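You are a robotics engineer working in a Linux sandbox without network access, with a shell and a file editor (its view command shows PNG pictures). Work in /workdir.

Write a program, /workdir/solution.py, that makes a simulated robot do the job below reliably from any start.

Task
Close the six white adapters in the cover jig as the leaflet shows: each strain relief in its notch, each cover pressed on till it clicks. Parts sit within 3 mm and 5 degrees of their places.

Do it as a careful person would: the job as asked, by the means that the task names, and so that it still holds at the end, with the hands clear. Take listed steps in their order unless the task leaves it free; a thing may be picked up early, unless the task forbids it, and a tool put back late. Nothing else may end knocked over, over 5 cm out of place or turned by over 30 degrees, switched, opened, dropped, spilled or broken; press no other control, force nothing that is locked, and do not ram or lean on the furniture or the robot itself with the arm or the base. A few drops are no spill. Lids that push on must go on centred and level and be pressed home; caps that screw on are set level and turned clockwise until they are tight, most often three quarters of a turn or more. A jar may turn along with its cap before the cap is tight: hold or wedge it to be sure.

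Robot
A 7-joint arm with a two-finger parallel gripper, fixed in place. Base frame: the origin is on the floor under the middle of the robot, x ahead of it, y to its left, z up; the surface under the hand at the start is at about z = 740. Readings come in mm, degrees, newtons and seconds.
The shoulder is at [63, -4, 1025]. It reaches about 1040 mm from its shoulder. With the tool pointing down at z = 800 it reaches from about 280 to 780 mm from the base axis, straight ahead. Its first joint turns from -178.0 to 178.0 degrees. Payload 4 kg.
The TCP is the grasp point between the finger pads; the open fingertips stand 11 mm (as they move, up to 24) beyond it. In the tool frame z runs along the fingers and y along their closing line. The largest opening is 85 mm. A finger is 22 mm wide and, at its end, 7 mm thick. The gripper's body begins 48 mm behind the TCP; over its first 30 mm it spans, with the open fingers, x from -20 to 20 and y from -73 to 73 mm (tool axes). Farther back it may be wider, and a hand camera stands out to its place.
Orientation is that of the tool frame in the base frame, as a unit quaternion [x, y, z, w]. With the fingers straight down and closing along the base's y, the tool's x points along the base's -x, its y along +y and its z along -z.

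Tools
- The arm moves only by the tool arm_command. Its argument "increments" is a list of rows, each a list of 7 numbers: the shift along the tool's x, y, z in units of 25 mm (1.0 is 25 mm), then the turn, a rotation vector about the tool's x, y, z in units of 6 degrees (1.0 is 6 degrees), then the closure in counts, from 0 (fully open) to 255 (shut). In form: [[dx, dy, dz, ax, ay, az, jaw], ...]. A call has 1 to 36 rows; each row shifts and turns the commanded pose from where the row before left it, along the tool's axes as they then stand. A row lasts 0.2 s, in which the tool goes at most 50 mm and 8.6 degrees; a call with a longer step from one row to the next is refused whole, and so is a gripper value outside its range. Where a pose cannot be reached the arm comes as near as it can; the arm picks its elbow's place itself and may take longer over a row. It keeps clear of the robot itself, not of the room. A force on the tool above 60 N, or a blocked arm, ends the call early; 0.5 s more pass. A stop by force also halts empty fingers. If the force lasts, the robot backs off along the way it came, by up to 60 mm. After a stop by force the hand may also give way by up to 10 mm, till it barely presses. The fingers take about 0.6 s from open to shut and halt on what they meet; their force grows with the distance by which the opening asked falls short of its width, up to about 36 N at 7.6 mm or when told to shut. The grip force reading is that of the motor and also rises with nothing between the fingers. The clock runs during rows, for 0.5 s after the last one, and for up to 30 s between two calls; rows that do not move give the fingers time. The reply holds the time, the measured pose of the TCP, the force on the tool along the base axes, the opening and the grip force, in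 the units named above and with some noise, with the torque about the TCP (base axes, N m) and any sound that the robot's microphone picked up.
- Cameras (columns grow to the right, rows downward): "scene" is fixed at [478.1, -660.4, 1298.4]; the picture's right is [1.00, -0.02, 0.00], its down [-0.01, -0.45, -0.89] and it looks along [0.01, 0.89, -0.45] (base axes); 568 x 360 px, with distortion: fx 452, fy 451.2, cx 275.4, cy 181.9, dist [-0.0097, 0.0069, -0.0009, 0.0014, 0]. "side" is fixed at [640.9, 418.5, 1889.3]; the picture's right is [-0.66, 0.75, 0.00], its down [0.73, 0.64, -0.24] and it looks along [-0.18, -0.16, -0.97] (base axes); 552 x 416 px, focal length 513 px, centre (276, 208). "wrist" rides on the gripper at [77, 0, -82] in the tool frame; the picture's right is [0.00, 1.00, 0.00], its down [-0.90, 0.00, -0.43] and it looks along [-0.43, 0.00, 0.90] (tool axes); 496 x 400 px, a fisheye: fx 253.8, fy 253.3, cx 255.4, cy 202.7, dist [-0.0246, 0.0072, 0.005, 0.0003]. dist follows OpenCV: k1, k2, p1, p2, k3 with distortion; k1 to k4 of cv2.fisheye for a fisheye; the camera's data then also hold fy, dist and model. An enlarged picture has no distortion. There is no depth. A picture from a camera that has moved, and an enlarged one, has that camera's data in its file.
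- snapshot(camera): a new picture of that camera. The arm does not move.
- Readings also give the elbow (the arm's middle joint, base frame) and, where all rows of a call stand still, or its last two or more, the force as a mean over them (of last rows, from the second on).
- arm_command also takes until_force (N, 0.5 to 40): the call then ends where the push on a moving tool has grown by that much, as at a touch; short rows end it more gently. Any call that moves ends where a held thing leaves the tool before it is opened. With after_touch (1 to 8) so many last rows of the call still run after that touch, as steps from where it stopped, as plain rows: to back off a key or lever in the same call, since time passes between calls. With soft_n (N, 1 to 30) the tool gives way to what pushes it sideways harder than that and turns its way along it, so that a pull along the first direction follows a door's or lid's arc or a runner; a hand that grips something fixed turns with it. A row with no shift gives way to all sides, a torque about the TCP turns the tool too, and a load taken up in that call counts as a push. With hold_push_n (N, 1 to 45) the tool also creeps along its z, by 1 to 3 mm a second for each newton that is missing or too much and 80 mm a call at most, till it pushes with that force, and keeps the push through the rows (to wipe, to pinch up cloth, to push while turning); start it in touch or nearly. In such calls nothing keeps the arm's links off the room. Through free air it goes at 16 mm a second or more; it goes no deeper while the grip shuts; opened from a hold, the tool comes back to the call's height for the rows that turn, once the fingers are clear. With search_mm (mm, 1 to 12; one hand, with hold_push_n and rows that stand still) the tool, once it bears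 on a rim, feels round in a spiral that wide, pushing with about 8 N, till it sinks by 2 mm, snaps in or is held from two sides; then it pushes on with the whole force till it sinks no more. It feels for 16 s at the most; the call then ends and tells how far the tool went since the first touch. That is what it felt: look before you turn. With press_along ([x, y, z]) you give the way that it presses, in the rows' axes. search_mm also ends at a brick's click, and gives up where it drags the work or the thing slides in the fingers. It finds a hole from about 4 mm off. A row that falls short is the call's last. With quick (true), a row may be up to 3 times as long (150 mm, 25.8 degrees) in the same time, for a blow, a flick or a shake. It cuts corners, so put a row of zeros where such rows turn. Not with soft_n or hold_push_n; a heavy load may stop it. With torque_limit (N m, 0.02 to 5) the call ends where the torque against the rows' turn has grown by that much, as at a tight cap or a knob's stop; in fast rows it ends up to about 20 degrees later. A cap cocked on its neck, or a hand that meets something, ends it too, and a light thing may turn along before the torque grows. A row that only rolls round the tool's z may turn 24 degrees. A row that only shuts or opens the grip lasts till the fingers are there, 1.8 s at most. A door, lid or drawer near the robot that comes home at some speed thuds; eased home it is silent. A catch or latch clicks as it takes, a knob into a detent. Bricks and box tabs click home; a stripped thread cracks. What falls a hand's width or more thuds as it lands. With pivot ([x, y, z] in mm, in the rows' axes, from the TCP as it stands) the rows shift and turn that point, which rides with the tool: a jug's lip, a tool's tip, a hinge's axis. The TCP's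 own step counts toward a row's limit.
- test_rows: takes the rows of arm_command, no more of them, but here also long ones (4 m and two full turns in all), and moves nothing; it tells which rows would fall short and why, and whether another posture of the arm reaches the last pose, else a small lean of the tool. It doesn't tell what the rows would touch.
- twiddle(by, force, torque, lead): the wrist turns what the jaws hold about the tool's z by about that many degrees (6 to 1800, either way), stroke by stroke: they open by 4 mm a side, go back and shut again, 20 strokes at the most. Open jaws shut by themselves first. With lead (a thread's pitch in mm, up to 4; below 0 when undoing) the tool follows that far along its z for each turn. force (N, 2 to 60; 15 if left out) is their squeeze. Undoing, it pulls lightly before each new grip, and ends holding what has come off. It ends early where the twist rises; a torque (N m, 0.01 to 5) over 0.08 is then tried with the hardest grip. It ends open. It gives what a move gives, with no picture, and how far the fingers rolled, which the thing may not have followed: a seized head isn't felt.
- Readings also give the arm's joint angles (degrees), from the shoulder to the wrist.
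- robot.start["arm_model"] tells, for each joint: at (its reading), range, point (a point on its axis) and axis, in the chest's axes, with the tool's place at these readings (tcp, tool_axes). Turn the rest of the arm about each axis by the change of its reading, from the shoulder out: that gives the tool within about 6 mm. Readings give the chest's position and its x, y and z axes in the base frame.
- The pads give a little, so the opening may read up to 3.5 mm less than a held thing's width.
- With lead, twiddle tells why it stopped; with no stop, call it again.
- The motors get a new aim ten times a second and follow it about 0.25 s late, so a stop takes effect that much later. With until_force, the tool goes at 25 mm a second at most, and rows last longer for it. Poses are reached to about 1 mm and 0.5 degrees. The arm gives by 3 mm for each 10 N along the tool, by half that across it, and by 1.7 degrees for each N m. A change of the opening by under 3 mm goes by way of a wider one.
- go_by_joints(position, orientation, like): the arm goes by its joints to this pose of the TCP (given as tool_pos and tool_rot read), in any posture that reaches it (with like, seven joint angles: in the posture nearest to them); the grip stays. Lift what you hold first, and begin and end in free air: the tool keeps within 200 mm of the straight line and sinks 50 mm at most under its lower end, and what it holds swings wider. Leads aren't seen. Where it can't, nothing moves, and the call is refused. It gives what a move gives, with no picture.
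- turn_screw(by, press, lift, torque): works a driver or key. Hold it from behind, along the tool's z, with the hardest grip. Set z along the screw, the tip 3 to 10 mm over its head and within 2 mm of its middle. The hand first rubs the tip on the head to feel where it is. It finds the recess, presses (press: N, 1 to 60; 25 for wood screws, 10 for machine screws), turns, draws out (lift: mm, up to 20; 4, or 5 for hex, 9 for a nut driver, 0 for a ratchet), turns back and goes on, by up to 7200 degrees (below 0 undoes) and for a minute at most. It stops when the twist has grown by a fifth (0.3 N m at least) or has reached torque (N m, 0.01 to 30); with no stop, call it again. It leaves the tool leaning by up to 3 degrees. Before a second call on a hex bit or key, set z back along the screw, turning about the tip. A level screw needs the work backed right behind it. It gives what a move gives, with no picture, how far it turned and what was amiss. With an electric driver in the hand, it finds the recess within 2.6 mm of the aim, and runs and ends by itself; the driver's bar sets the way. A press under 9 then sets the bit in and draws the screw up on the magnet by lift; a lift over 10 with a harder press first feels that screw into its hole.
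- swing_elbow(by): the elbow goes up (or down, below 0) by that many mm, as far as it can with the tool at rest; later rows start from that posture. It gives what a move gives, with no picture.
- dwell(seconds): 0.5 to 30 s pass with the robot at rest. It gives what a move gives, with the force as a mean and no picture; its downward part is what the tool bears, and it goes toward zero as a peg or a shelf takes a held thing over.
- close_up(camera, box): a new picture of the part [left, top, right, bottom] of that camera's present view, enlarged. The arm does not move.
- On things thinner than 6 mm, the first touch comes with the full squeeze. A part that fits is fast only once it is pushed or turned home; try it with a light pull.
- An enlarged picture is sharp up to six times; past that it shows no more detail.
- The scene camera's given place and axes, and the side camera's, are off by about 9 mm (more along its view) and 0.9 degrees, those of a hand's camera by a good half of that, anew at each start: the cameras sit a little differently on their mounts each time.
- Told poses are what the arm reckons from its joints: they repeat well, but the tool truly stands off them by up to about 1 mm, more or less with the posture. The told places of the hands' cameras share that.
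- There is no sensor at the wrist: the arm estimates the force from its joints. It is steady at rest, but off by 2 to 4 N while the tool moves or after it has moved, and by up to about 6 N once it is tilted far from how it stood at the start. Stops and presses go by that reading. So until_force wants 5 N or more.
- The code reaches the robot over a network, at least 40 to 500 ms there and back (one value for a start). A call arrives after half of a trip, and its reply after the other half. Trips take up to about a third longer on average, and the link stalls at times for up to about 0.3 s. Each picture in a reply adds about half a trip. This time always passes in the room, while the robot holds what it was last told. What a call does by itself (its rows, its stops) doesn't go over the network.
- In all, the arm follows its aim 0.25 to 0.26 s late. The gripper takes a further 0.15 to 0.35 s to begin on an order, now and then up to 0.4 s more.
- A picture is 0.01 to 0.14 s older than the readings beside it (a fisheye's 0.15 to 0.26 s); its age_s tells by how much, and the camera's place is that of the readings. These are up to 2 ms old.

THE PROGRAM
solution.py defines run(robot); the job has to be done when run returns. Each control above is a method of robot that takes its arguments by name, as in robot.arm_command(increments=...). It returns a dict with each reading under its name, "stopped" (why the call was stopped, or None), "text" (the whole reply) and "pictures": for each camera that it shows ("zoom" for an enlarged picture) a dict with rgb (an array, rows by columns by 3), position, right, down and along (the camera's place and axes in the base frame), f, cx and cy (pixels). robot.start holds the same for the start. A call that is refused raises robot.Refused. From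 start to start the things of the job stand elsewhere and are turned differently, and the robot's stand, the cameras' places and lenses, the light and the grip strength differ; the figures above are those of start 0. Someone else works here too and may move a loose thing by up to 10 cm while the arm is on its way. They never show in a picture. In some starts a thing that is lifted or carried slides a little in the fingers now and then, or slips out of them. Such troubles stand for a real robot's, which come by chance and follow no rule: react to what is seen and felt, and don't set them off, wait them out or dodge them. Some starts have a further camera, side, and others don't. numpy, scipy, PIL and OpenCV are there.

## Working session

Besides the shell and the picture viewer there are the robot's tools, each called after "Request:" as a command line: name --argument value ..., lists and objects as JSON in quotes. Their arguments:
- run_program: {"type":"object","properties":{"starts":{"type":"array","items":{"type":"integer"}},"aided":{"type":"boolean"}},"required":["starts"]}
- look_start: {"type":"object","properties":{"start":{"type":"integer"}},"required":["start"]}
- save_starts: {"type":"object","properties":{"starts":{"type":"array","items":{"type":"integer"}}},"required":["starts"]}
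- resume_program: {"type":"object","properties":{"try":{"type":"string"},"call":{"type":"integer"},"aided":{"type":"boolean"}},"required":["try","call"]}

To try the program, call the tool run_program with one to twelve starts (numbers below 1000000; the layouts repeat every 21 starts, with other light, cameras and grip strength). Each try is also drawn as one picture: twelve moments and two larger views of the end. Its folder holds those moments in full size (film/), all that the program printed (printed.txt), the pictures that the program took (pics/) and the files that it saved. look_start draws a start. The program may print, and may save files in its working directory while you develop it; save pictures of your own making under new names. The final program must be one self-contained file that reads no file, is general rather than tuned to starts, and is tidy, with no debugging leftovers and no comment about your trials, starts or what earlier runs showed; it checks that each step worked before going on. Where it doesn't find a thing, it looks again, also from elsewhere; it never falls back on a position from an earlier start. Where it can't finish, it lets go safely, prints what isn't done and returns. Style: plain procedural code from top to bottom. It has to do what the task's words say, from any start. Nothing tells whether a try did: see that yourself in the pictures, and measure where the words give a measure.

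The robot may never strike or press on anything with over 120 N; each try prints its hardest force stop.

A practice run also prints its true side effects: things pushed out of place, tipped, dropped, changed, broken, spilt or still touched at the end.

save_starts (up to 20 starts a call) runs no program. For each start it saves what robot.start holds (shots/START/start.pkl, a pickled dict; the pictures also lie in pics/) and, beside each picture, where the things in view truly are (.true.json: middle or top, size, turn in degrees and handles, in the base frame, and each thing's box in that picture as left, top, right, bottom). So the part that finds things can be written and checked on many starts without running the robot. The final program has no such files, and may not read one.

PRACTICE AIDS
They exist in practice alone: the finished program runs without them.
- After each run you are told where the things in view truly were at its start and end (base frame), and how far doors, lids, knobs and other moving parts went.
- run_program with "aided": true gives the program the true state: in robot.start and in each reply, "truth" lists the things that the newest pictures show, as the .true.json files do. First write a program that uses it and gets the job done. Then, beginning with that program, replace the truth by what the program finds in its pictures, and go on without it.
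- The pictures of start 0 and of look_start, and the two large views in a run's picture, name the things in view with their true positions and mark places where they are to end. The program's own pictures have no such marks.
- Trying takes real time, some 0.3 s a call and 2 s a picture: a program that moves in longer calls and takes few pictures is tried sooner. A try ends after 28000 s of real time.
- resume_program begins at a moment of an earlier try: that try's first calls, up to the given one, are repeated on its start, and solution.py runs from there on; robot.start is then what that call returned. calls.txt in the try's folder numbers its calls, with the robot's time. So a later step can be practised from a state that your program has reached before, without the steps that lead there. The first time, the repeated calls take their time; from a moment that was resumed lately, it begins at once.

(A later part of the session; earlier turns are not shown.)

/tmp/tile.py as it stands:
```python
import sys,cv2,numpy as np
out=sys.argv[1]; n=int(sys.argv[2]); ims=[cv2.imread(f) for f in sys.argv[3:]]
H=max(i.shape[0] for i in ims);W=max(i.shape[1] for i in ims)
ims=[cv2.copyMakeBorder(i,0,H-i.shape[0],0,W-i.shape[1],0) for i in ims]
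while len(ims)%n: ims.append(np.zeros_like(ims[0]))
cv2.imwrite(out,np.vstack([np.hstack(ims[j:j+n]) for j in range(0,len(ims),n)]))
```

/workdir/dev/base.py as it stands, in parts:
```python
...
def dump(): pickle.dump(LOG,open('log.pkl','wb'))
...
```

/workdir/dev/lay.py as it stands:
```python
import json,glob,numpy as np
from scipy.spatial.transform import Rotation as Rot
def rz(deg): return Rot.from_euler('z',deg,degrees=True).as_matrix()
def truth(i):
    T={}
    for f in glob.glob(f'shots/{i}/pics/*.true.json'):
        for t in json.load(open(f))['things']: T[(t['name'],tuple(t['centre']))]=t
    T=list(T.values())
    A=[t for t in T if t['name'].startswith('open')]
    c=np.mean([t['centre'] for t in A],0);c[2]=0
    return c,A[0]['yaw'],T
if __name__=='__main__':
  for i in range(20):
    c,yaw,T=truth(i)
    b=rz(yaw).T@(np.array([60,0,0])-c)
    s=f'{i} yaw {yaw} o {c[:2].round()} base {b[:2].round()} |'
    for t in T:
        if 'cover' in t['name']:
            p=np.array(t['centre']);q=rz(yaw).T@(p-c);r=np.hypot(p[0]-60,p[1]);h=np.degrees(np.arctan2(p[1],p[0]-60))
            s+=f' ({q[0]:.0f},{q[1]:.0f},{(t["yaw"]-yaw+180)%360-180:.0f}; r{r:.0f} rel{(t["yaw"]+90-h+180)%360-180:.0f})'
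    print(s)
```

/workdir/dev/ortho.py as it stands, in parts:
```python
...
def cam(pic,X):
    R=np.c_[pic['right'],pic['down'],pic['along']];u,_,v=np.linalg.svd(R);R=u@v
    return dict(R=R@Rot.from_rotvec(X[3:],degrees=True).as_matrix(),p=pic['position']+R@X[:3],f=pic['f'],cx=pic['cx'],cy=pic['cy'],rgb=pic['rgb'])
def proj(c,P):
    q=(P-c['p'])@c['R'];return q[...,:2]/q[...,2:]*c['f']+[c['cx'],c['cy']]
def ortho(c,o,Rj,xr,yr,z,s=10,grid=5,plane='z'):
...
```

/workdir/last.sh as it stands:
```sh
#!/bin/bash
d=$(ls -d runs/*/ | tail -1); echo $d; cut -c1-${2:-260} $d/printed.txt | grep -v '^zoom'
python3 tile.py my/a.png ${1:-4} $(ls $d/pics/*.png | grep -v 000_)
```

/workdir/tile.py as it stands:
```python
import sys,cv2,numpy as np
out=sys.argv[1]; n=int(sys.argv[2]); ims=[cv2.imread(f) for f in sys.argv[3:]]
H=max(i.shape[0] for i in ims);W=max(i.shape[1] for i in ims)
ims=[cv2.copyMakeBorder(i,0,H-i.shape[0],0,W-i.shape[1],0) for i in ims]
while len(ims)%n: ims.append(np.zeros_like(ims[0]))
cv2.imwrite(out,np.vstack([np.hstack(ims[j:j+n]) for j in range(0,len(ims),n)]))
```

Request:
run_program --starts '[1]' --aided true

```text
start 1: the program ran to its end; ended at 79 s after 53 calls; force stops 0; side effects: none; picture: runs/015_start1/film.png
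truly, at the start (base frame, mm): open white adapter middle [260.0, 535.0, 764.0], turned -45.0 degrees; open white adapter middle [320.0, 474.0, 764.0], turned -45.0 degrees; open white adapter middle [381.0, 414.0, 764.0], turned -45.0 degrees; open white adapter middle [442.0, 353.0, 764.0], turned -45.0 degrees; open white adapter middle [503.0, 292.0, 764.0], turned -45.0 degrees; open white adapter middle [564.0, 231.0, 764.0], turned -45.0 degrees; white strain relief middle [212.0, 472.0, 753.0], turned -57.0 degrees; white strain relief middle [276.0, 407.0, 753.0], turned -35.0 degrees; white strain relief middle [334.0, 350.0, 753.0], turned -53.0 degrees; white strain relief middle [399.0, 285.0, 753.0], turned -31.0 degrees; white strain relief middle [455.0, 228.0, 753.0], turned -55.0 degrees; white strain relief middle [520.0, 164.0, 753.0], turned -36.0 degrees; white adapter cover middle [52.0, 554.0, 749.0], turned 23.0 degrees; white adapter cover middle [151.0, 629.0, 749.0], turned 41.0 degrees; white adapter cover middle [266.0, 717.0, 749.0], turned -177.0 degrees; white adapter cover middle [608.0, 117.0, 749.0], turned -55.0 degrees
truly, at the end (base frame, mm): open white adapter middle [260.0, 535.0, 764.0], turned -45.0 degrees; open white adapter middle [320.0, 474.0, 764.0], turned -45.0 degrees; open white adapter middle [381.0, 414.0, 764.0], turned -45.0 degrees; open white adapter middle [442.0, 353.0, 764.0], turned -45.0 degrees; open white adapter middle [503.0, 292.0, 764.0], turned -45.0 degrees; open white adapter middle [564.0, 231.0, 764.0], turned -45.0 degrees; white strain relief middle [212.0, 472.0, 753.0], turned -57.0 degrees; white strain relief middle [276.0, 407.0, 753.0], turned -35.0 degrees; white strain relief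 middle [334.0, 350.0, 753.0], turned -53.0 degrees; white strain relief middle [399.0, 285.0, 753.0], turned -31.0 degrees; white strain relief middle [455.0, 228.0, 753.0], turned -55.0 degrees; white strain relief middle [520.0, 164.0, 753.0], turned -36.0 degrees; white adapter cover middle [52.0, 554.0, 749.0], turned 23.0 degrees; white adapter cover middle [151.0, 629.0, 749.0], turned 41.0 degrees; white adapter cover middle [266.0, 717.0, 749.0], turned -177.0 degrees; white adapter cover middle [608.0, 117.0, 749.0], turned -55.0 degrees
    960.2 ] err [ 0.  -1.4  0.2] [-0.06 -0.03  0.08] F [-0.33, -0.04, 0.79] M [0.03, 0.06, -0.07] w 85.2 0.0 []
go pj [-303.77 -161.88  837.2 ] err [ 0.3  0.4 -1.8] [-0.19 -0.29  0.16] F [0.17, -0.07, 0.52] M [-0.08, 0.06, 0.0] w 85.2 0.0 []
zoom cover [163, 0, 343, 180] 479.6
go pj [-356.1  -139.96  827.5 ] err [ 1.1  0.4 -1.5] [-0.19 -0.29  0.16] F [0.39, 0.14, 0.55] M [0.04, -0.04, 0.01] w 85.2 0.1 []
zoom cover [162, 89, 342, 269] 615.5
go pj [-337.5  -201.12  827.7 ] err [ 1.4  0.4 -1.3] [-0.19 -0.29  0.32] F [-0.97, 1.04, -0.41] M [-0.1, -0.1, -0.12] w 85.2 0.0 []
zoom cover [243, 29, 423, 209] 464.8
go pj [-299.74 -108.92  827.6 ] err [ 1.2 -0.2 -1.4] [ 0.1  -0.06  0.16] F [0.23, -0.41, 0.71] M [0.1, 0.02, -0.02] w 85.2 0.0 []
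zoom cover [81, 29, 261, 209] 455.1
go pj [-374.98 -132.54  947.9 ] err [ 0.8  0.6 -1.1] [ 0.1  -0.06  0.16] F [-0.3, 0.8, -0.4] M [-0.14, -0.08, 0.04] w 85.2 0.0 []
go pj [-280.01  -15.37  837.5 ] err [ 1.3 -0.6 -1.5] [ 0.22 -0.35  0.44] F [0.04, 0.43, 0.02] M [-0.17, 0.06, 0.07] w 85.2 0.1 []
zoom cover [163, 0, 343, 180] 479.6
go pj [-336.79  -11.48  827.1 ] err [ 1.3 -0.7 -1.9] [ 0.16 -0.2   0.03] F [0.15, 0.15, 0.41] M [-0.05, -0.13, 0.06] w 85.2 0.1 []
zoom cover [164, 88, 344, 268] 614.8
go pj [-301.23  -64.58  827.3 ] err [ 0.4 -0.4 -1.7] [ 0.16 -0.2   0.13] F [0.45, 1.63, -0.36] M [-0.16, 0.15, -0.02] w 85.2 0.0 []
zoom cover [247, 29, 427, 209] 459.2
go pj [-294.01   35.12  827.3 ] err [ 0.5 -0.6 -1.7] [ 0.06 -0.15  0.03] F [0.2, 0.44, 1.34] M [0.03, 0.2, -0.08] w 85.2 0.0 []
zoom cover [83, 29, 263, 209] 457.9
go pj [-357.8   -10.56  947.1 ] err [ 0.2 -0.3 -1.9] [ 0.01 -0.26  0.13] F [0.3, 0.7, 0.5] M [-0.2, 0.15, -0.09] w 85.2 0.1 []
go pj [ 314.52 -126.24  839.6 ] err [-0.1 -1.3  0.6] [-0.07 -0.14  0.09] F [0.53, 1.02, 0.25] M [-0.08, 0.1, -0.02] w 85.2 0.1 []
zoom cover [163, 0, 343, 180] 479.6
go pj [324.07 -69.89 829.  ] err [-0.2 -0.9 -0. ] [-0.07 -0.14  0.09] F [-0.33, 0.28, -0.18] M [-0.22, -0.09, -0.02] w 85.2 0.1 []
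zoom cover [163, 88, 343, 268] 614.8
go pj [ 267.64 -100.72  829.5 ] err [-0.5 -0.8  0.5] [-0.07 -0.14  0.09] F [1.41, 0.18, -0.35] M [-0.08, 0.3, -0.1] w 85.2 0.1 []
zoom cover [245, 28, 425, 208] 460.1
go pj [ 366.28 -117.9   829.  ] err [-0.2 -0.8  0. ] [-0.07 -0.14  0.09] F [0.72, 1.68, -0.25] M [-0.23, 0.32, -0.14] w 85.2 0.1 []
zoom cover [82, 29, 262, 209] 456.6
go pj [328.03 -49.95 948.1 ] err [ 0.3 -1.1 -0.9] [-0.07 -0.14  0.09] F [-0.8, 1.1, -0.1] M [-0.05, -0.06, 0.02] w 85.2 0.1 []
```

```bash
cd /workdir; ./last.sh 5 200; ls runs/015_start1 runs/015_start1/pics | head -70
```

```text
runs/015_start1/
joints [57.4, 24.0, 24.8, 127.7, -18.7, 31.7, 3.0] [-0.4717173   0.18109644  0.1       ]
grip pj [  59.61 -200.13  830.2 ] err [-0.4  0.2  0.2] [-0.11 -0.02 -0.13] F [-0.47, 2.35, 0.48] M [-0.35, 0.1, -0.02] w 0.0 26.5 []
grip pj [  59.61 -200.13  830.2 ] err [-0.4  0.2  0.2] [-0.11 -0.02 -0.13] F [-0.49, 2.29, 0.52] M [-0.31, 0.1, -0.09] w 78.9 0.1 []
go pj [  60.1  -199.92  830.1 ] err [ 0.1 -0.   0.1] [ 0.03 -0.16 -0.05] F [0.2, -0.04, -0.14] M [-0.02, 0.05, -0.05] w 78.9 0.0 []
grip pj [  60.1  -199.92  830.1 ] err [ 0.1 -0.   0.1] [ 0.03 -0.16  0.11] F [0.27, 0.26, 0.02] M [0.0, 0.03, -0.06] w 0.0 25.3 []
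go pj [-7.000e-02 -2.304e+02  9.501e+02] err [-0.3 -0.2  0.1] [ 0.    0.   -0.03] F [0.77, -0.35, -1.03] M [0.0, 0.22, 0.09] w 85.2 0.0 []
go pj [ 7.000e-02 -5.999e+01  9.495e+02] err [ 0.1 -0.  -0.5] [ 0.18 -0.31 -0.11] F [0.7, -0.1, 0.49] M [0.08, 0.17, 0.0] w 85.2 0.1 []
go pj [-300.17  -40.19  959.4 ] err [-0.3 -0.  -0.6] [-0.12 -0.01 -0.14] F [0.59, -0.64, 0.6] M [0.11, 0.25, -0.07] w 85.2 0.0 []
go pj [330.57 -40.19 959.5 ] err [ 0.3 -0.5 -0.5] [-0.12 -0.03  0.05] F [1.13, -0.35, 0.74] M [-0.07, 0.16, -0.03] w 85.2 0.1 []
go pj [-339.55  -99.65  959.  ] err [ 0.6 -0.1 -1. ] [-0.05 -0.09  0.18] F [1.44, 0.4, 0.51] M [-0.05, 0.36, 0.05] w 85.2 0.1 []
go pj [ 341.04 -101.    960.2 ] err [ 0.  -1.4  0.2] [-0.06 -0.03  0.08] F [-0.33, -0.04, 0.79] M [0.03, 0.06, -0.07] w 85.2 0.0 []
go pj [-303.77 -161.88  837.2 ] err [ 0.3  0.4 -1.8] [-0.19 -0.29  0.16] F [0.17, -0.07, 0.52] M [-0.08, 0.06, 0.0] w 85.2 0.0 []
go pj [-356.1  -139.96  827.5 ] err [ 1.1  0.4 -1.5] [-0.19 -0.29  0.16] F [0.39, 0.14, 0.55] M [0.04, -0.04, 0.01] w 85.2 0.1 []
go pj [-337.5  -201.12  827.7 ] err [ 1.4  0.4 -1.3] [-0.19 -0.29  0.32] F [-0.97, 1.04, -0.41] M [-0.1, -0.1, -0.12] w 85.2 0.0 []
go pj [-299.74 -108.92  827.6 ] err [ 1.2 -0.2 -1.4] [ 0.1  -0.06  0.16] F [0.23, -0.41, 0.71] M [0.1, 0.02, -0.02] w 85.2 0.0 []
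go pj [-374.98 -132.54  947.9 ] err [ 0.8  0.6 -1.1] [ 0.1  -0.06  0.16] F [-0.3, 0.8, -0.4] M [-0.14, -0.08, 0.04] w 85.2 0.0 []
go pj [-280.01  -15.37  837.5 ] err [ 1.3 -0.6 -1.5] [ 0.22 -0.35  0.44] F [0.04, 0.43, 0.02] M [-0.17, 0.06, 0.07] w 85.2 0.1 []
go pj [-336.79  -11.48  827.1 ] err [ 1.3 -0.7 -1.9] [ 0.16 -0.2   0.03] F [0.15, 0.15, 0.41] M [-0.05, -0.13, 0.06] w 85.2 0.1 []
go pj [-301.23  -64.58  827.3 ] err [ 0.4 -0.4 -1.7] [ 0.16 -0.2   0.13] F [0.45, 1.63, -0.36] M [-0.16, 0.15, -0.02] w 85.2 0.0 []
go pj [-294.01   35.12  827.3 ] err [ 0.5 -0.6 -1.7] [ 0.06 -0.15  0.03] F [0.2, 0.44, 1.34] M [0.03, 0.2, -0.08] w 85.2 0.0 []
go pj [-357.8   -10.56  947.1 ] err [ 0.2 -0.3 -1.9] [ 0.01 -0.26  0.13] F [0.3, 0.7, 0.5] M [-0.2, 0.15, -0.09] w 85.2 0.1 []
go pj [ 314.52 -126.24  839.6 ] err [-0.1 -1.3  0.6] [-0.07 -0.14  0.09] F [0.53, 1.02, 0.25] M [-0.08, 0.1, -0.02] w 85.2 0.1 []
go pj [324.07 -69.89 829.  ] err [-0.2 -0.9 -0. ] [-0.07 -0.14  0.09] F [-0.33, 0.28, -0.18] M [-0.22, -0.09, -0.02] w 85.2 0.1 []
go pj [ 267.64 -100.72  829.5 ] err [-0.5 -0.8  0.5] [-0.07 -0.14  0.09] F [1.41, 0.18, -0.35] M [-0.08, 0.3, -0.1] w 85.2 0.1 []
go pj [ 366.28 -117.9   829.  ] err [-0.2 -0.8  0. ] [-0.07 -0.14  0.09] F [0.72, 1.68, -0.25] M [-0.23, 0.32, -0.14] w 85.2 0.1 []
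go pj [328.03 -49.95 948.1 ] err [ 0.3 -1.1 -0.9] [-0.07 -0.14  0.09] F [-0.8, 1.1, -0.1] M [-0.05, -0.06, 0.02] w 85.2 0.1 []
runs/015_start1:
calls.txt
film
film.png
log.pkl
pics
printed.txt
solution.py

runs/015_start1/pics:
000_scene.json
000_scene.png
000_side.json
000_side.png
000_wrist.json
000_wrist.png
004_zoom.json
004_zoom.png
005_zoom.json
005_zoom.png
008_zoom.json
008_zoom.png
009_zoom.json
009_zoom.png
011_zoom.json
011_zoom.png
012_zoom.json
012_zoom.png
015_zoom.json
015_zoom.png
016_zoom.json
016_zoom.png
019_zoom.json
019_zoom.png
020_zoom.json
020_zoom.png
022_wrist.json
022_wrist.png
025_wrist.json
025_wrist.png
027_wrist.json
027_wrist.png
030_wrist.json
030_wrist.png
032_wrist.json
032_wrist.png
035_zoom.json
035_zoom.png
038_zoom.json
038_zoom.png
040_zoom.json
040_zoom.png
042_zoom.json
042_zoom.png
046_zoom.json
046_zoom.png
048_zoom.json
048_zoom.png
051_zoom.json
051_zoom.png
053_zoom.json
053_zoom.png
057_zoom.json
057_zoom.png
059_zoom.json
059_zoom.png
061_zoom.json
061_zoom.png
064_zoom.json
064_zoom.png
```

```bash
cd /workdir; cat > my/hand.py <<'E'
import sys;sys.path.insert(0,'dev')
from ortho import *
L=pickle.load(open('runs/015_start1/log.pkl','rb'))
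ims=[]
for l in L[:8]:
    c=cam(l['pic'],np.zeros(6));R=l['R']
    Rj=np.c_[R[:,0],-R[:,2],R[:,1]] if l['tag']=='xz' else np.c_[R[:,1],-R[:,2],R[:,0]]
    ims.append(ortho(c,l['p'],Rj,(-110,130),(-50,330),0,s=2,grid=20))
cv2.imwrite('my/b.png',np.hstack([ims[1],ims[3],ims[5],ims[7]]))
E
python3 my/hand.py;  python3 tile.py my/a.png 4 runs/015_start1/pics/0{19_zoom,20_zoom,22_wrist,25_wrist,27_wrist,30_wrist,32_wrist,35_zoom,38_zoom,40_zoom,46_zoom,59_zoom}.png
```

```text
(no output)
```

View /workdir/my/b.png

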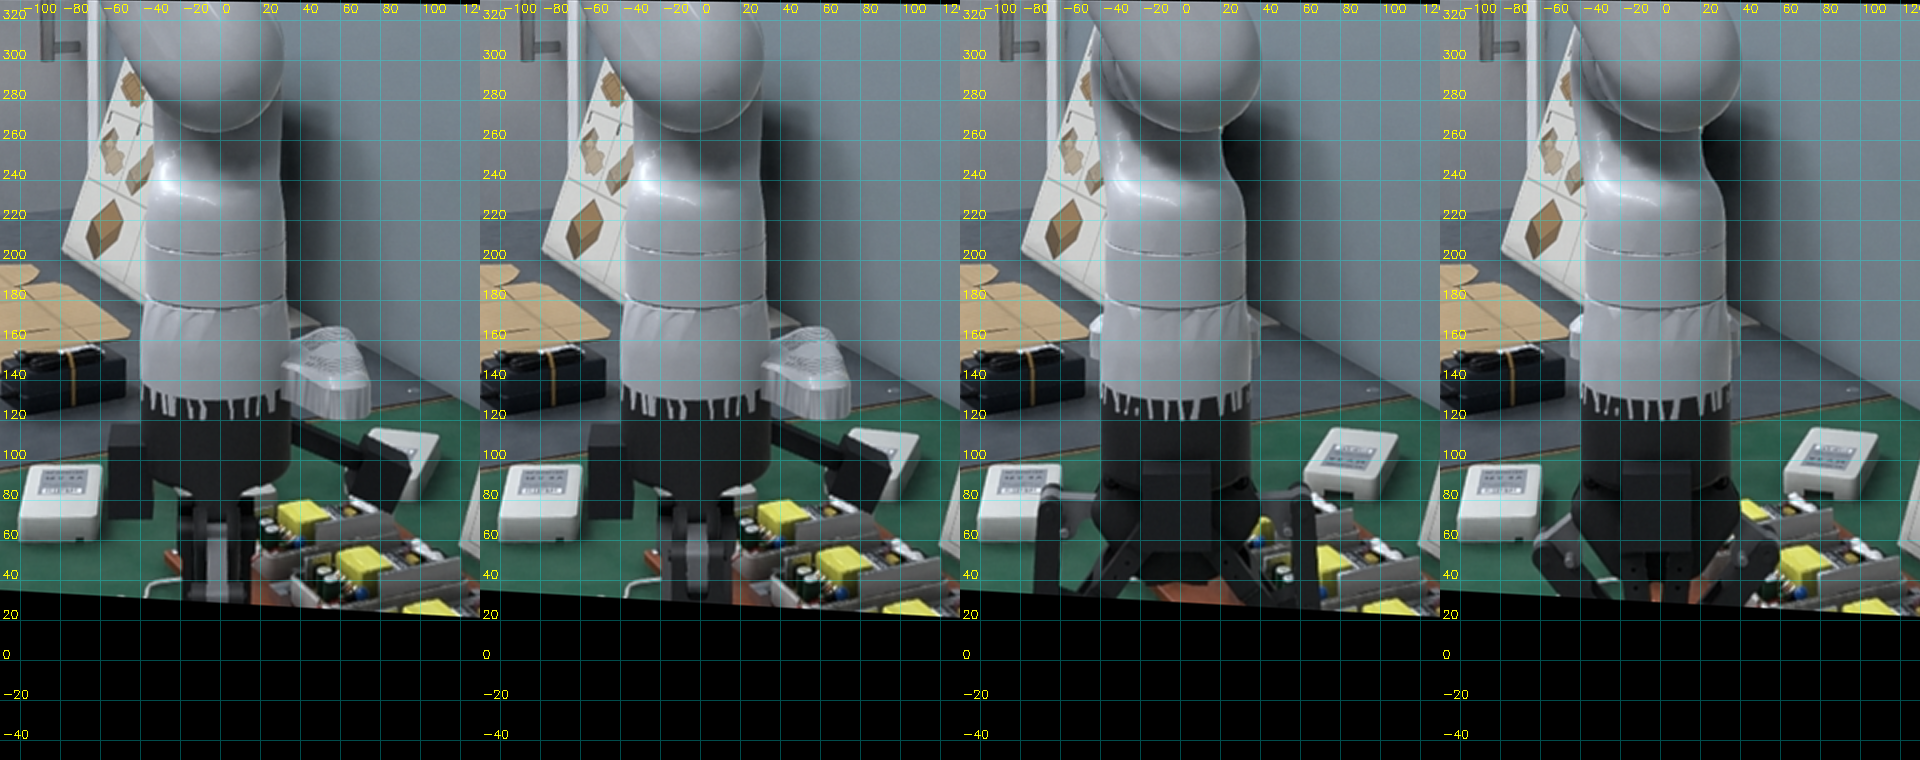

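View /workdir/my/a.png

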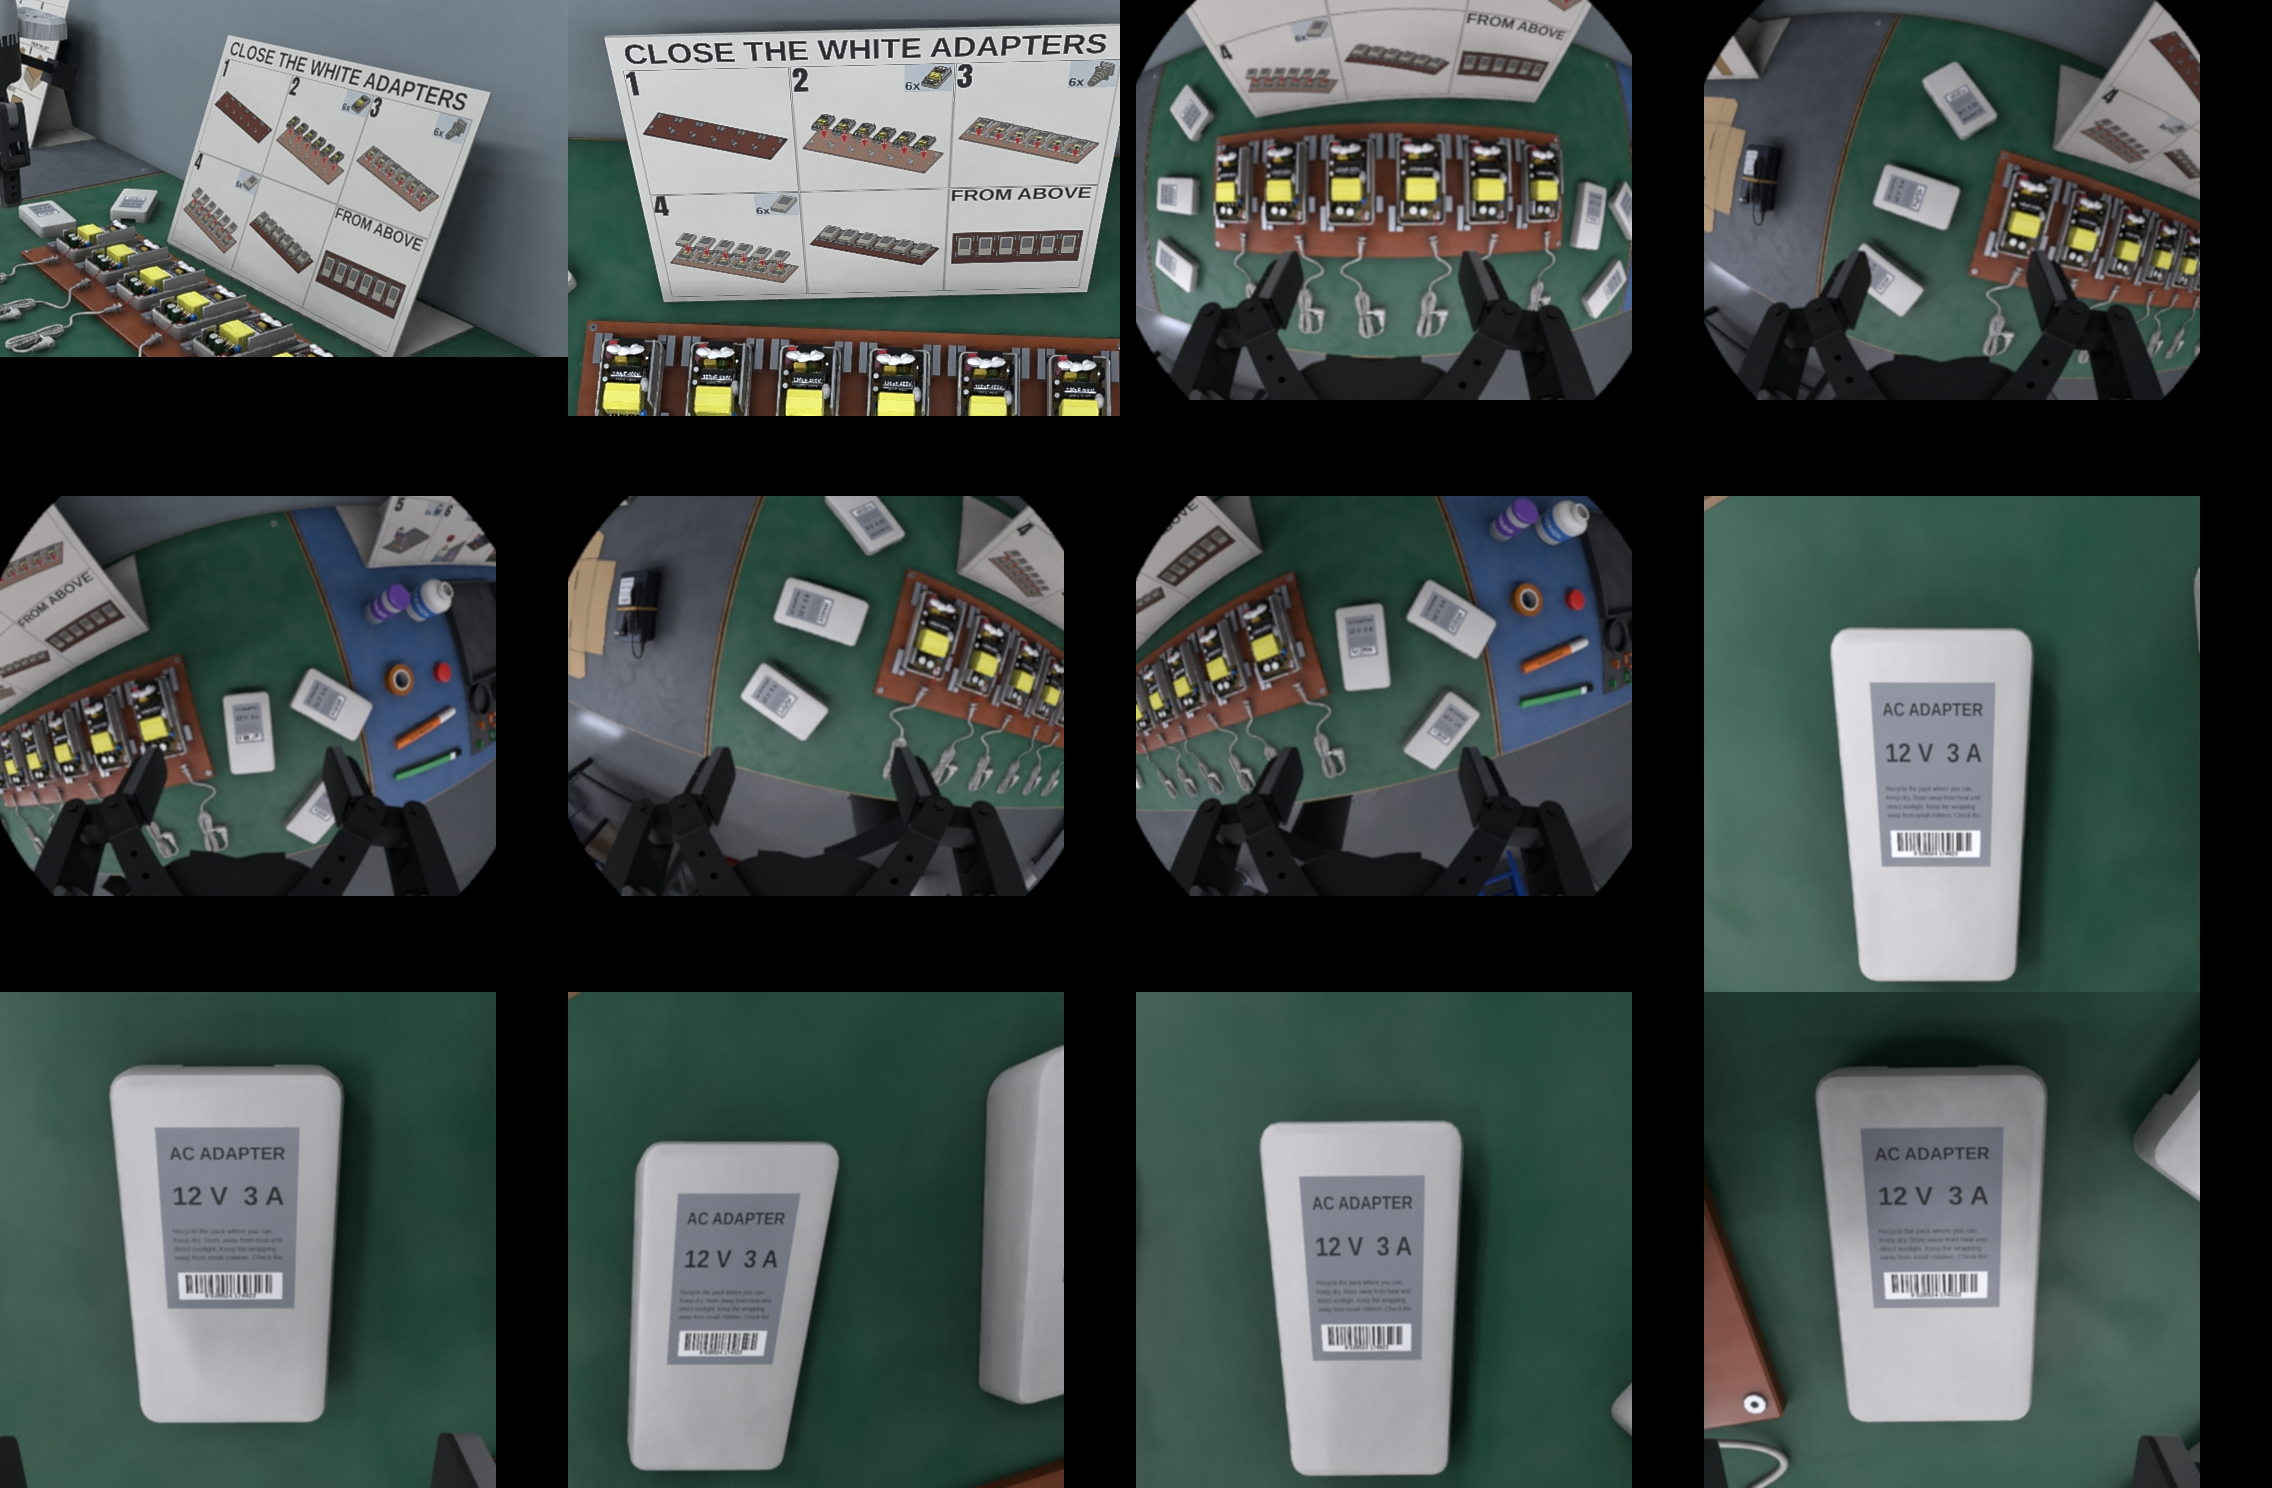

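```bash
cd /workdir; cat > my/disc.py <<'E'
import sys;sys.path.insert(0,'dev')
from ortho import *
from lay import truth
from scipy.optimize import least_squares
L=[l for l in pickle.load(open('runs/006_start1/log.pkl','rb')) if l['tag']=='cal']
X0=np.array([5.823,-3.455,-11.108,-0.102,0.227,0.347])
o,yaw,T=truth(1);Rj=rz(yaw)
print(L[0]['P'],Rj.T@(np.array(L[0]['P'])-o))
D=np.array([[-11.5,-35.5,777,4.25],[1,-37,777,4.25],[-23,24,772,2.25],[-23,11,772,2.25]])
def blob(c,P,r):
    s=8;n=int((r+5)*s);g=(np.arange(-n,n+1))/s
    Q=P+np.stack(np.broadcast_arrays(g[None,:],g[:,None],0.0),-1)
    uv=proj(c,Q).astype(np.float32)
    if uv.min()<0 or uv.max()>495: return
    im=cv2.remap(c['rgb'].min(2),uv[...,0],uv[...,1],cv2.INTER_LINEAR).astype(float)
    im=cv2.GaussianBlur(im,(0,0),1.5)
    th=np.percentile(im,92)*0.55
    k,lab,st,ce=cv2.connectedComponentsWithStats((im>th).astype(np.uint8))
    best=None
    for i in range(1,k):
        cn=max(cv2.findContours((lab==i).astype(np.uint8),cv2.RETR_EXTERNAL,cv2.CHAIN_APPROX_NONE)[0],key=len)
        if len(cn)<20: continue
        (x,y),(a,b),_=cv2.fitEllipse(cn)
        if abs(a/2/s/r-1)<0.2 and abs(b/2/s/r-1)<0.2 and abs(a/b-1)<0.08: best=(proj(c,P+[(x-n)/s,(y-n)/s,0]),(a+b)/4/s)
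    return best
X=X0
for it in range(2):
  obs=[]
  for n,l in enumerate(L):
    c=cam(l['pic'],X)
    for a in range(6):
        for k,d in enumerate(D):
            b=blob(c,o+Rj@[d[0]-215+86*a,d[1],d[2]],d[3])
            if b: obs.append((n,a,k,*b[0],b[1]))
  obs=np.array(obs);print(len(obs))
  keys=sorted(set((int(a),int(k)) for _,a,k,*_ in obs));keys=[k for k in keys if sum((obs[:,1]==k[0])&(obs[:,2]==k[1]))>=3]
  obs=np.array([b for b in obs if (int(b[1]),int(b[2])) in keys])
  def res(x):
    P=x[6:].reshape(-1,3);C=[cam(l['pic'],x[:6]) for l in L]
    return np.concatenate([proj(C[int(n)],o+Rj@P[keys.index((int(a),int(k)))])-(u,v) for n,a,k,u,v,r in obs])
  s=least_squares(res,np.r_[X,np.ravel([D[k,:3]+[86*a-215,0,0] for a,k in keys])],loss='soft_l1',f_scale=.5)
  X=s.x[:6];print(X,np.std(s.fun))
  for (a,k),P in zip(keys,s.x[6:].reshape(-1,3)):
    m=(obs[:,1]==a)&(obs[:,2]==k);print(a,k,P-[86*a-215,0,0],m.sum(),obs[m,5].mean().round(2))
    if a==3:D[k,:3]=P-[86*a-215,0,0]
pickle.dump((X,D),open('my/disc.pkl','wb'))
E
python3 my/disc.py
```

```text
[427.93  338.619 764.   ] [ 43. -20. 764.]
68
[  6.179  -3.367 -11.255  -0.086   0.126   0.335] 0.46784975802712353
3 0 [-10.099 -34.098 774.411] 16 4.18
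3 1 [  2.153 -35.517 774.442] 16 4.18
3 2 [-21.55   23.527 770.285] 15 2.29
3 3 [-21.544  10.531 770.325] 16 2.3
69
[  6.167  -3.37  -11.251  -0.088   0.128   0.332] 0.46483182082435387
3 0 [-10.104 -34.1   774.416] 16 4.25
3 1 [  2.147 -35.518 774.451] 16 4.26
3 2 [-21.558  23.514 770.304] 16 2.32
3 3 [-21.549  10.526 770.331] 16 2.33
```

```bash
cd /workdir; cat > my/rim.py <<'E'
import sys;sys.path.insert(0,'dev')
from ortho import *
from lay import truth
L=[l for l in pickle.load(open('runs/006_start1/log.pkl','rb')) if l['tag']=='cal']
X,D=pickle.load(open('my/disc.pkl','rb'))
o,yaw,T=truth(1);Rj=rz(yaw);oa=o+Rj@[43,0,0]
for n,l in enumerate(L): print(n,Rj.T@(cam(l['pic'],X)['p']-oa))
ims=[ortho(cam(L[n]['pic'],X),oa,Rj,(-33,33),(-60,56),767.6,s=8,grid=5) for n in (0,11,15)]
cv2.imwrite('my/b.png',np.hstack(ims))
ims=[ortho(cam(L[n]['pic'],X),oa,Rj,(8,32),(-58,-44),767.6,s=20,grid=2) for n in range(16)]
cv2.imwrite('my/a.png',np.vstack([np.hstack(ims[i:i+4]) for i in (0,4,8,12)]))
E
python3 my/rim.py
```

```text
0 [  5.532  24.488 990.339]
1 [  6.52   25.833 921.89 ]
2 [-37.     25.778 920.099]
3 [ 53.834  25.315 921.005]
4 [  6.388  -5.448 921.107]
5 [  5.192  55.546 921.216]
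6 [-55.811  24.168 932.127]
7 [-83.732 -12.622 930.704]
8 [  6.002  44.845 930.715]
9 [ 64.378  16.153 930.096]
10 [ 84.216 -25.924 931.54 ]
11 [  6.251 -20.952 958.649]
12 [  5.702  46.144 905.563]
13 [ 44.668  25.138 919.679]
14 [-32.483  26.217 924.368]
15 [ -0.411 -60.515 965.246]
```

View /workdir/my/b.png

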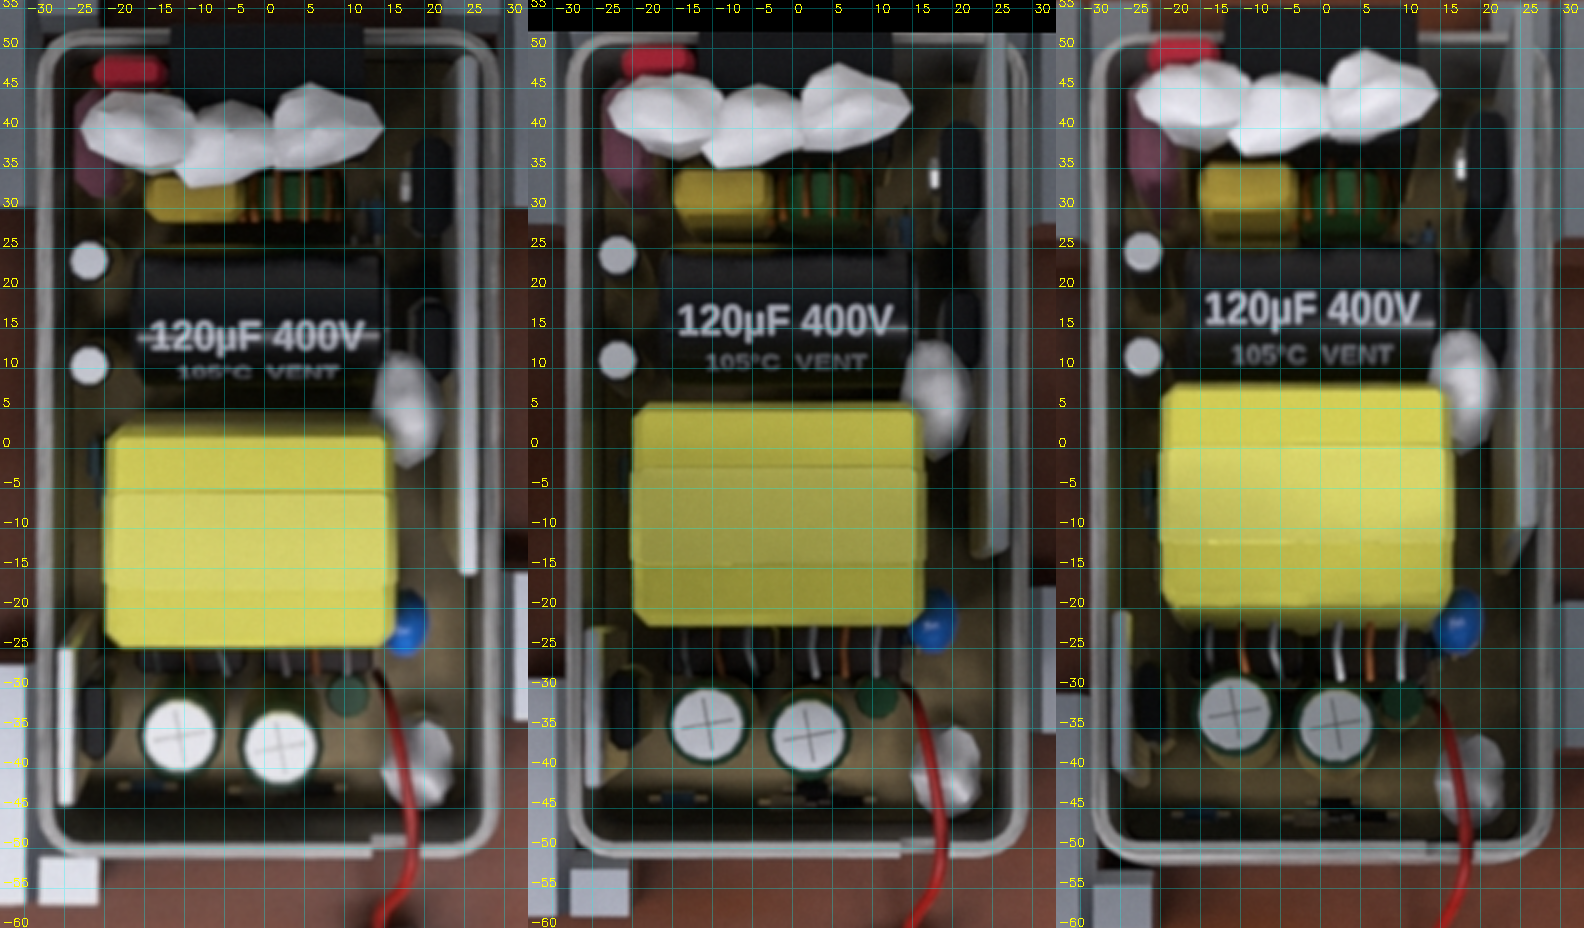

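View /workdir/my/a.png

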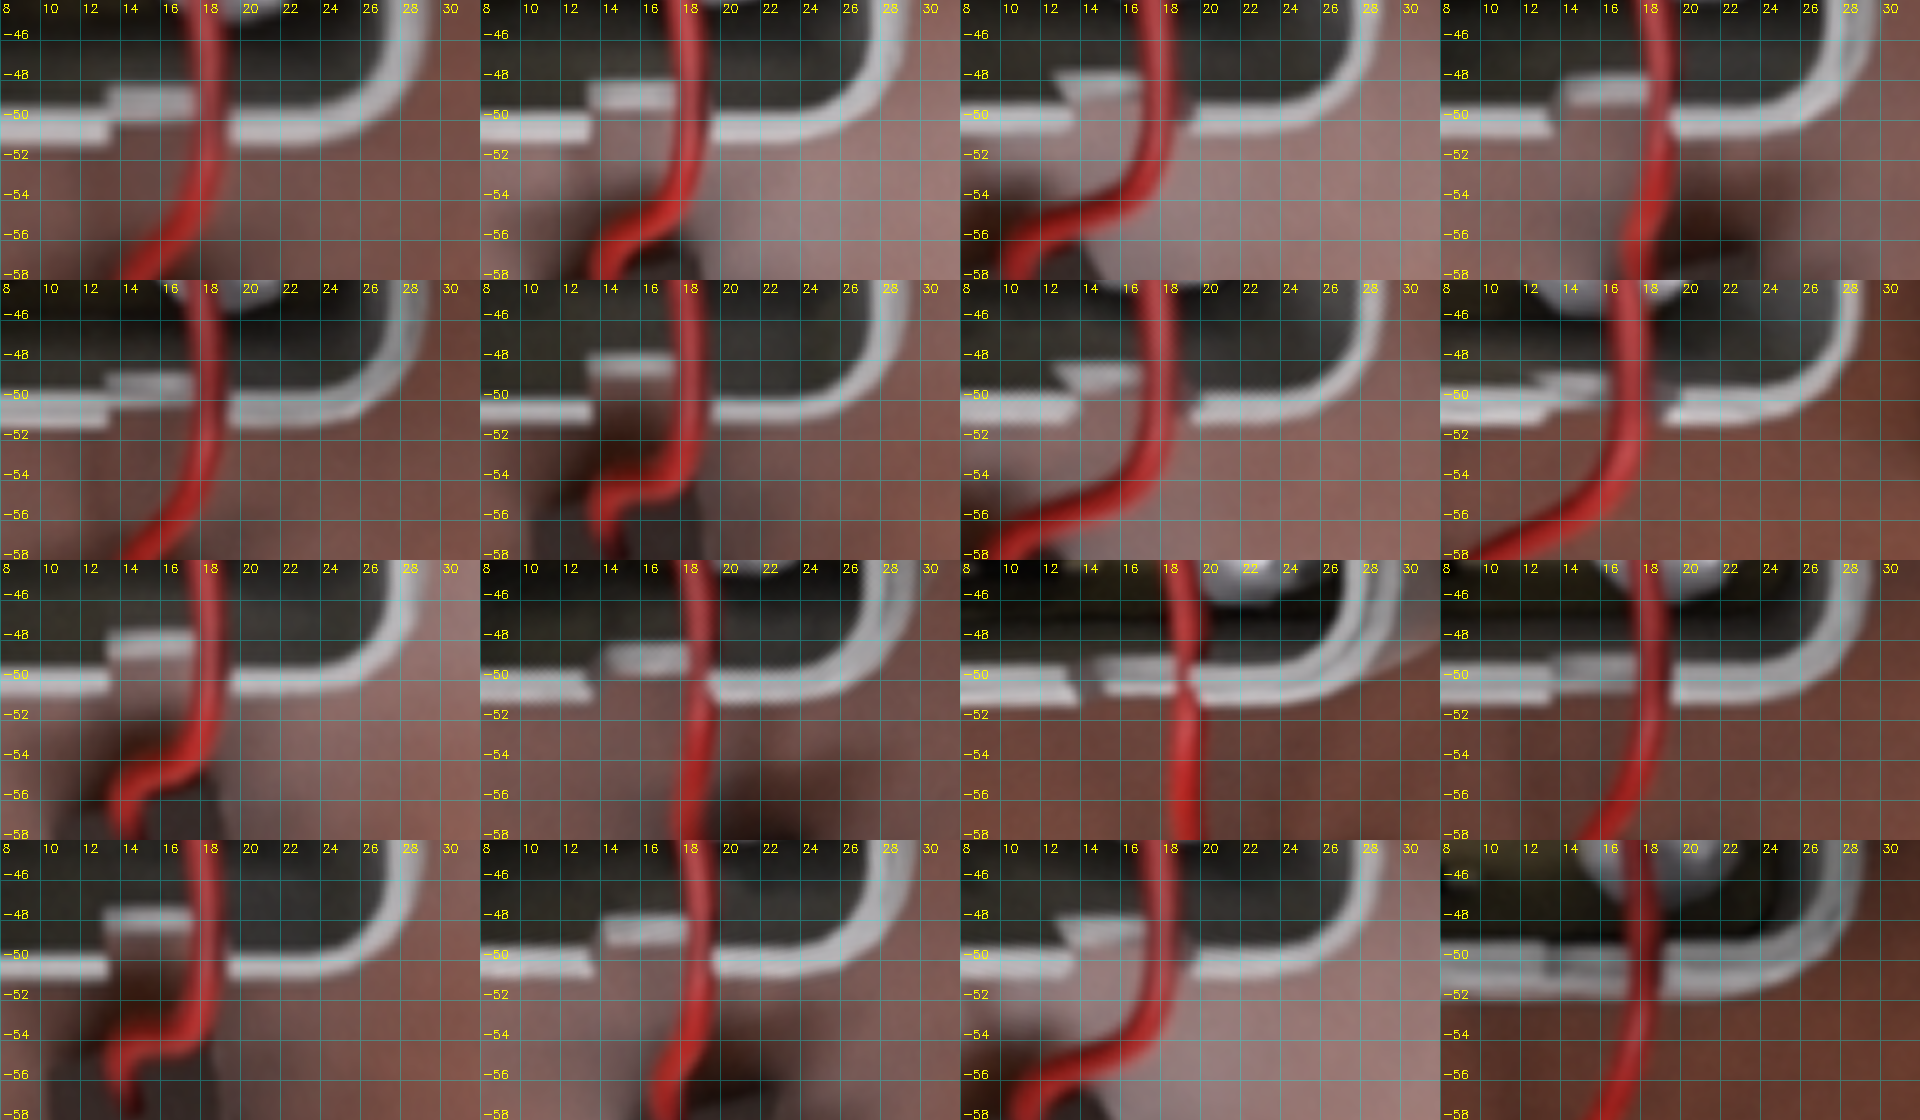

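```bash
cd /workdir; cat > my/lab.py <<'E'
import sys;sys.path.insert(0,'dev')
from ortho import *
from lay import truth
from scipy.optimize import least_squares
A=pickle.load(open('runs/015_start1/log.pkl','rb'))
L=[l for l in A if l['tag']=='cover']
X,D=pickle.load(open('my/disc.pkl','rb'))
ims=[]
for l in L[:4]+L[8:10]:
    t=l['t'];o=np.array(t['centre']);o[2]=0
    ims.append(ortho(cam(l['pic'],X),o,rz(t['yaw']),(-32,32),(-56,58),758.7,s=5,grid=0))
cv2.imwrite('my/b.png',np.hstack(ims))
# label corners by edge fit
def edges(c,o,R,z,r):
    x0,x1,y0,y1=r;out=[]
    g=cv2.cvtColor(c['rgb'],cv2.COLOR_RGB2GRAY).astype(np.float32)
    for k,(a,b,n) in enumerate((((x0,y0),(x0,y1),(-1,0)),((x1,y0),(x1,y1),(1,0)),((x0,y0),(x1,y0),(0,-1)),((x0,y1),(x1,y1),(0,1)))):
        for s in np.linspace(.1,.9,15):
            p=np.array(a)*(1-s)+np.array(b)*s;d=np.arange(-1.8,1.81,.05)
            P=o+np.c_[p+d[:,None]*n,np.full(len(d),z)]@R.T;uv=proj(c,P).astype(np.float32)
            v=cv2.remap(g,uv[None,:,0],uv[None,:,1],cv2.INTER_CUBIC)[0];gr=np.convolve(np.gradient(v),np.hanning(13),'same');i=gr.argmax();out.append((k,*uv[i]))
    return np.array(out)
for q in range(3):
    LL=L[4*q:4*q+4];t=LL[0]['t'];o=np.array(t['centre']);o[2]=0;C=[cam(l['pic'],X) for l in LL]
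    x=np.array([-18,18,-14,38,758.7,t['yaw']])
    for it in range(3):
        E=[edges(c,o,rz(x[5]),x[4],x[:4]) for c in C]
        def res(x):
            r=[]
            for c,e in zip(C,E):
                d=np.c_[(e[:,1:]-[c['cx'],c['cy']])/c['f'],np.ones(len(e))]@c['R'].T;P=(c['p']+d*((x[4]-c['p'][2])/d[:,2:])-o)@rz(x[5])
                k=e[:,0].astype(int);r.append(P[np.arange(len(k)),k//2]-x[k])
            return np.concatenate(r)
        s=least_squares(res,x,loss='soft_l1',f_scale=.1);x=s.x
    print(x,t['yaw'],x[1]-x[0],x[3]-x[2],np.std(s.fun))
    ims[q]=ortho(C[0],o+rz(x[5])@[(x[0]+x[1])/2,x[3]-38,0],rz(x[5]),(-32,32),(-56,58),756,s=8,grid=2)
cv2.imwrite('my/a.png',np.hstack(ims[:3]))
E
python3 my/lab.py
```

```text
[-17.251  18.702 -14.088  39.314 760.091  22.496] 23.0 35.95346583159396 53.402817668987225 0.509609157680859
[-17.615  18.27  -11.286  38.586 760.71   40.927] 41.0 35.88461822617519 49.87234606776426 0.12728838711366433
[-17.252  18.569 -13.499  39.678 760.709 -54.919] -55.0 35.821298193737675 53.176291745969806 0.5133712670445532
```

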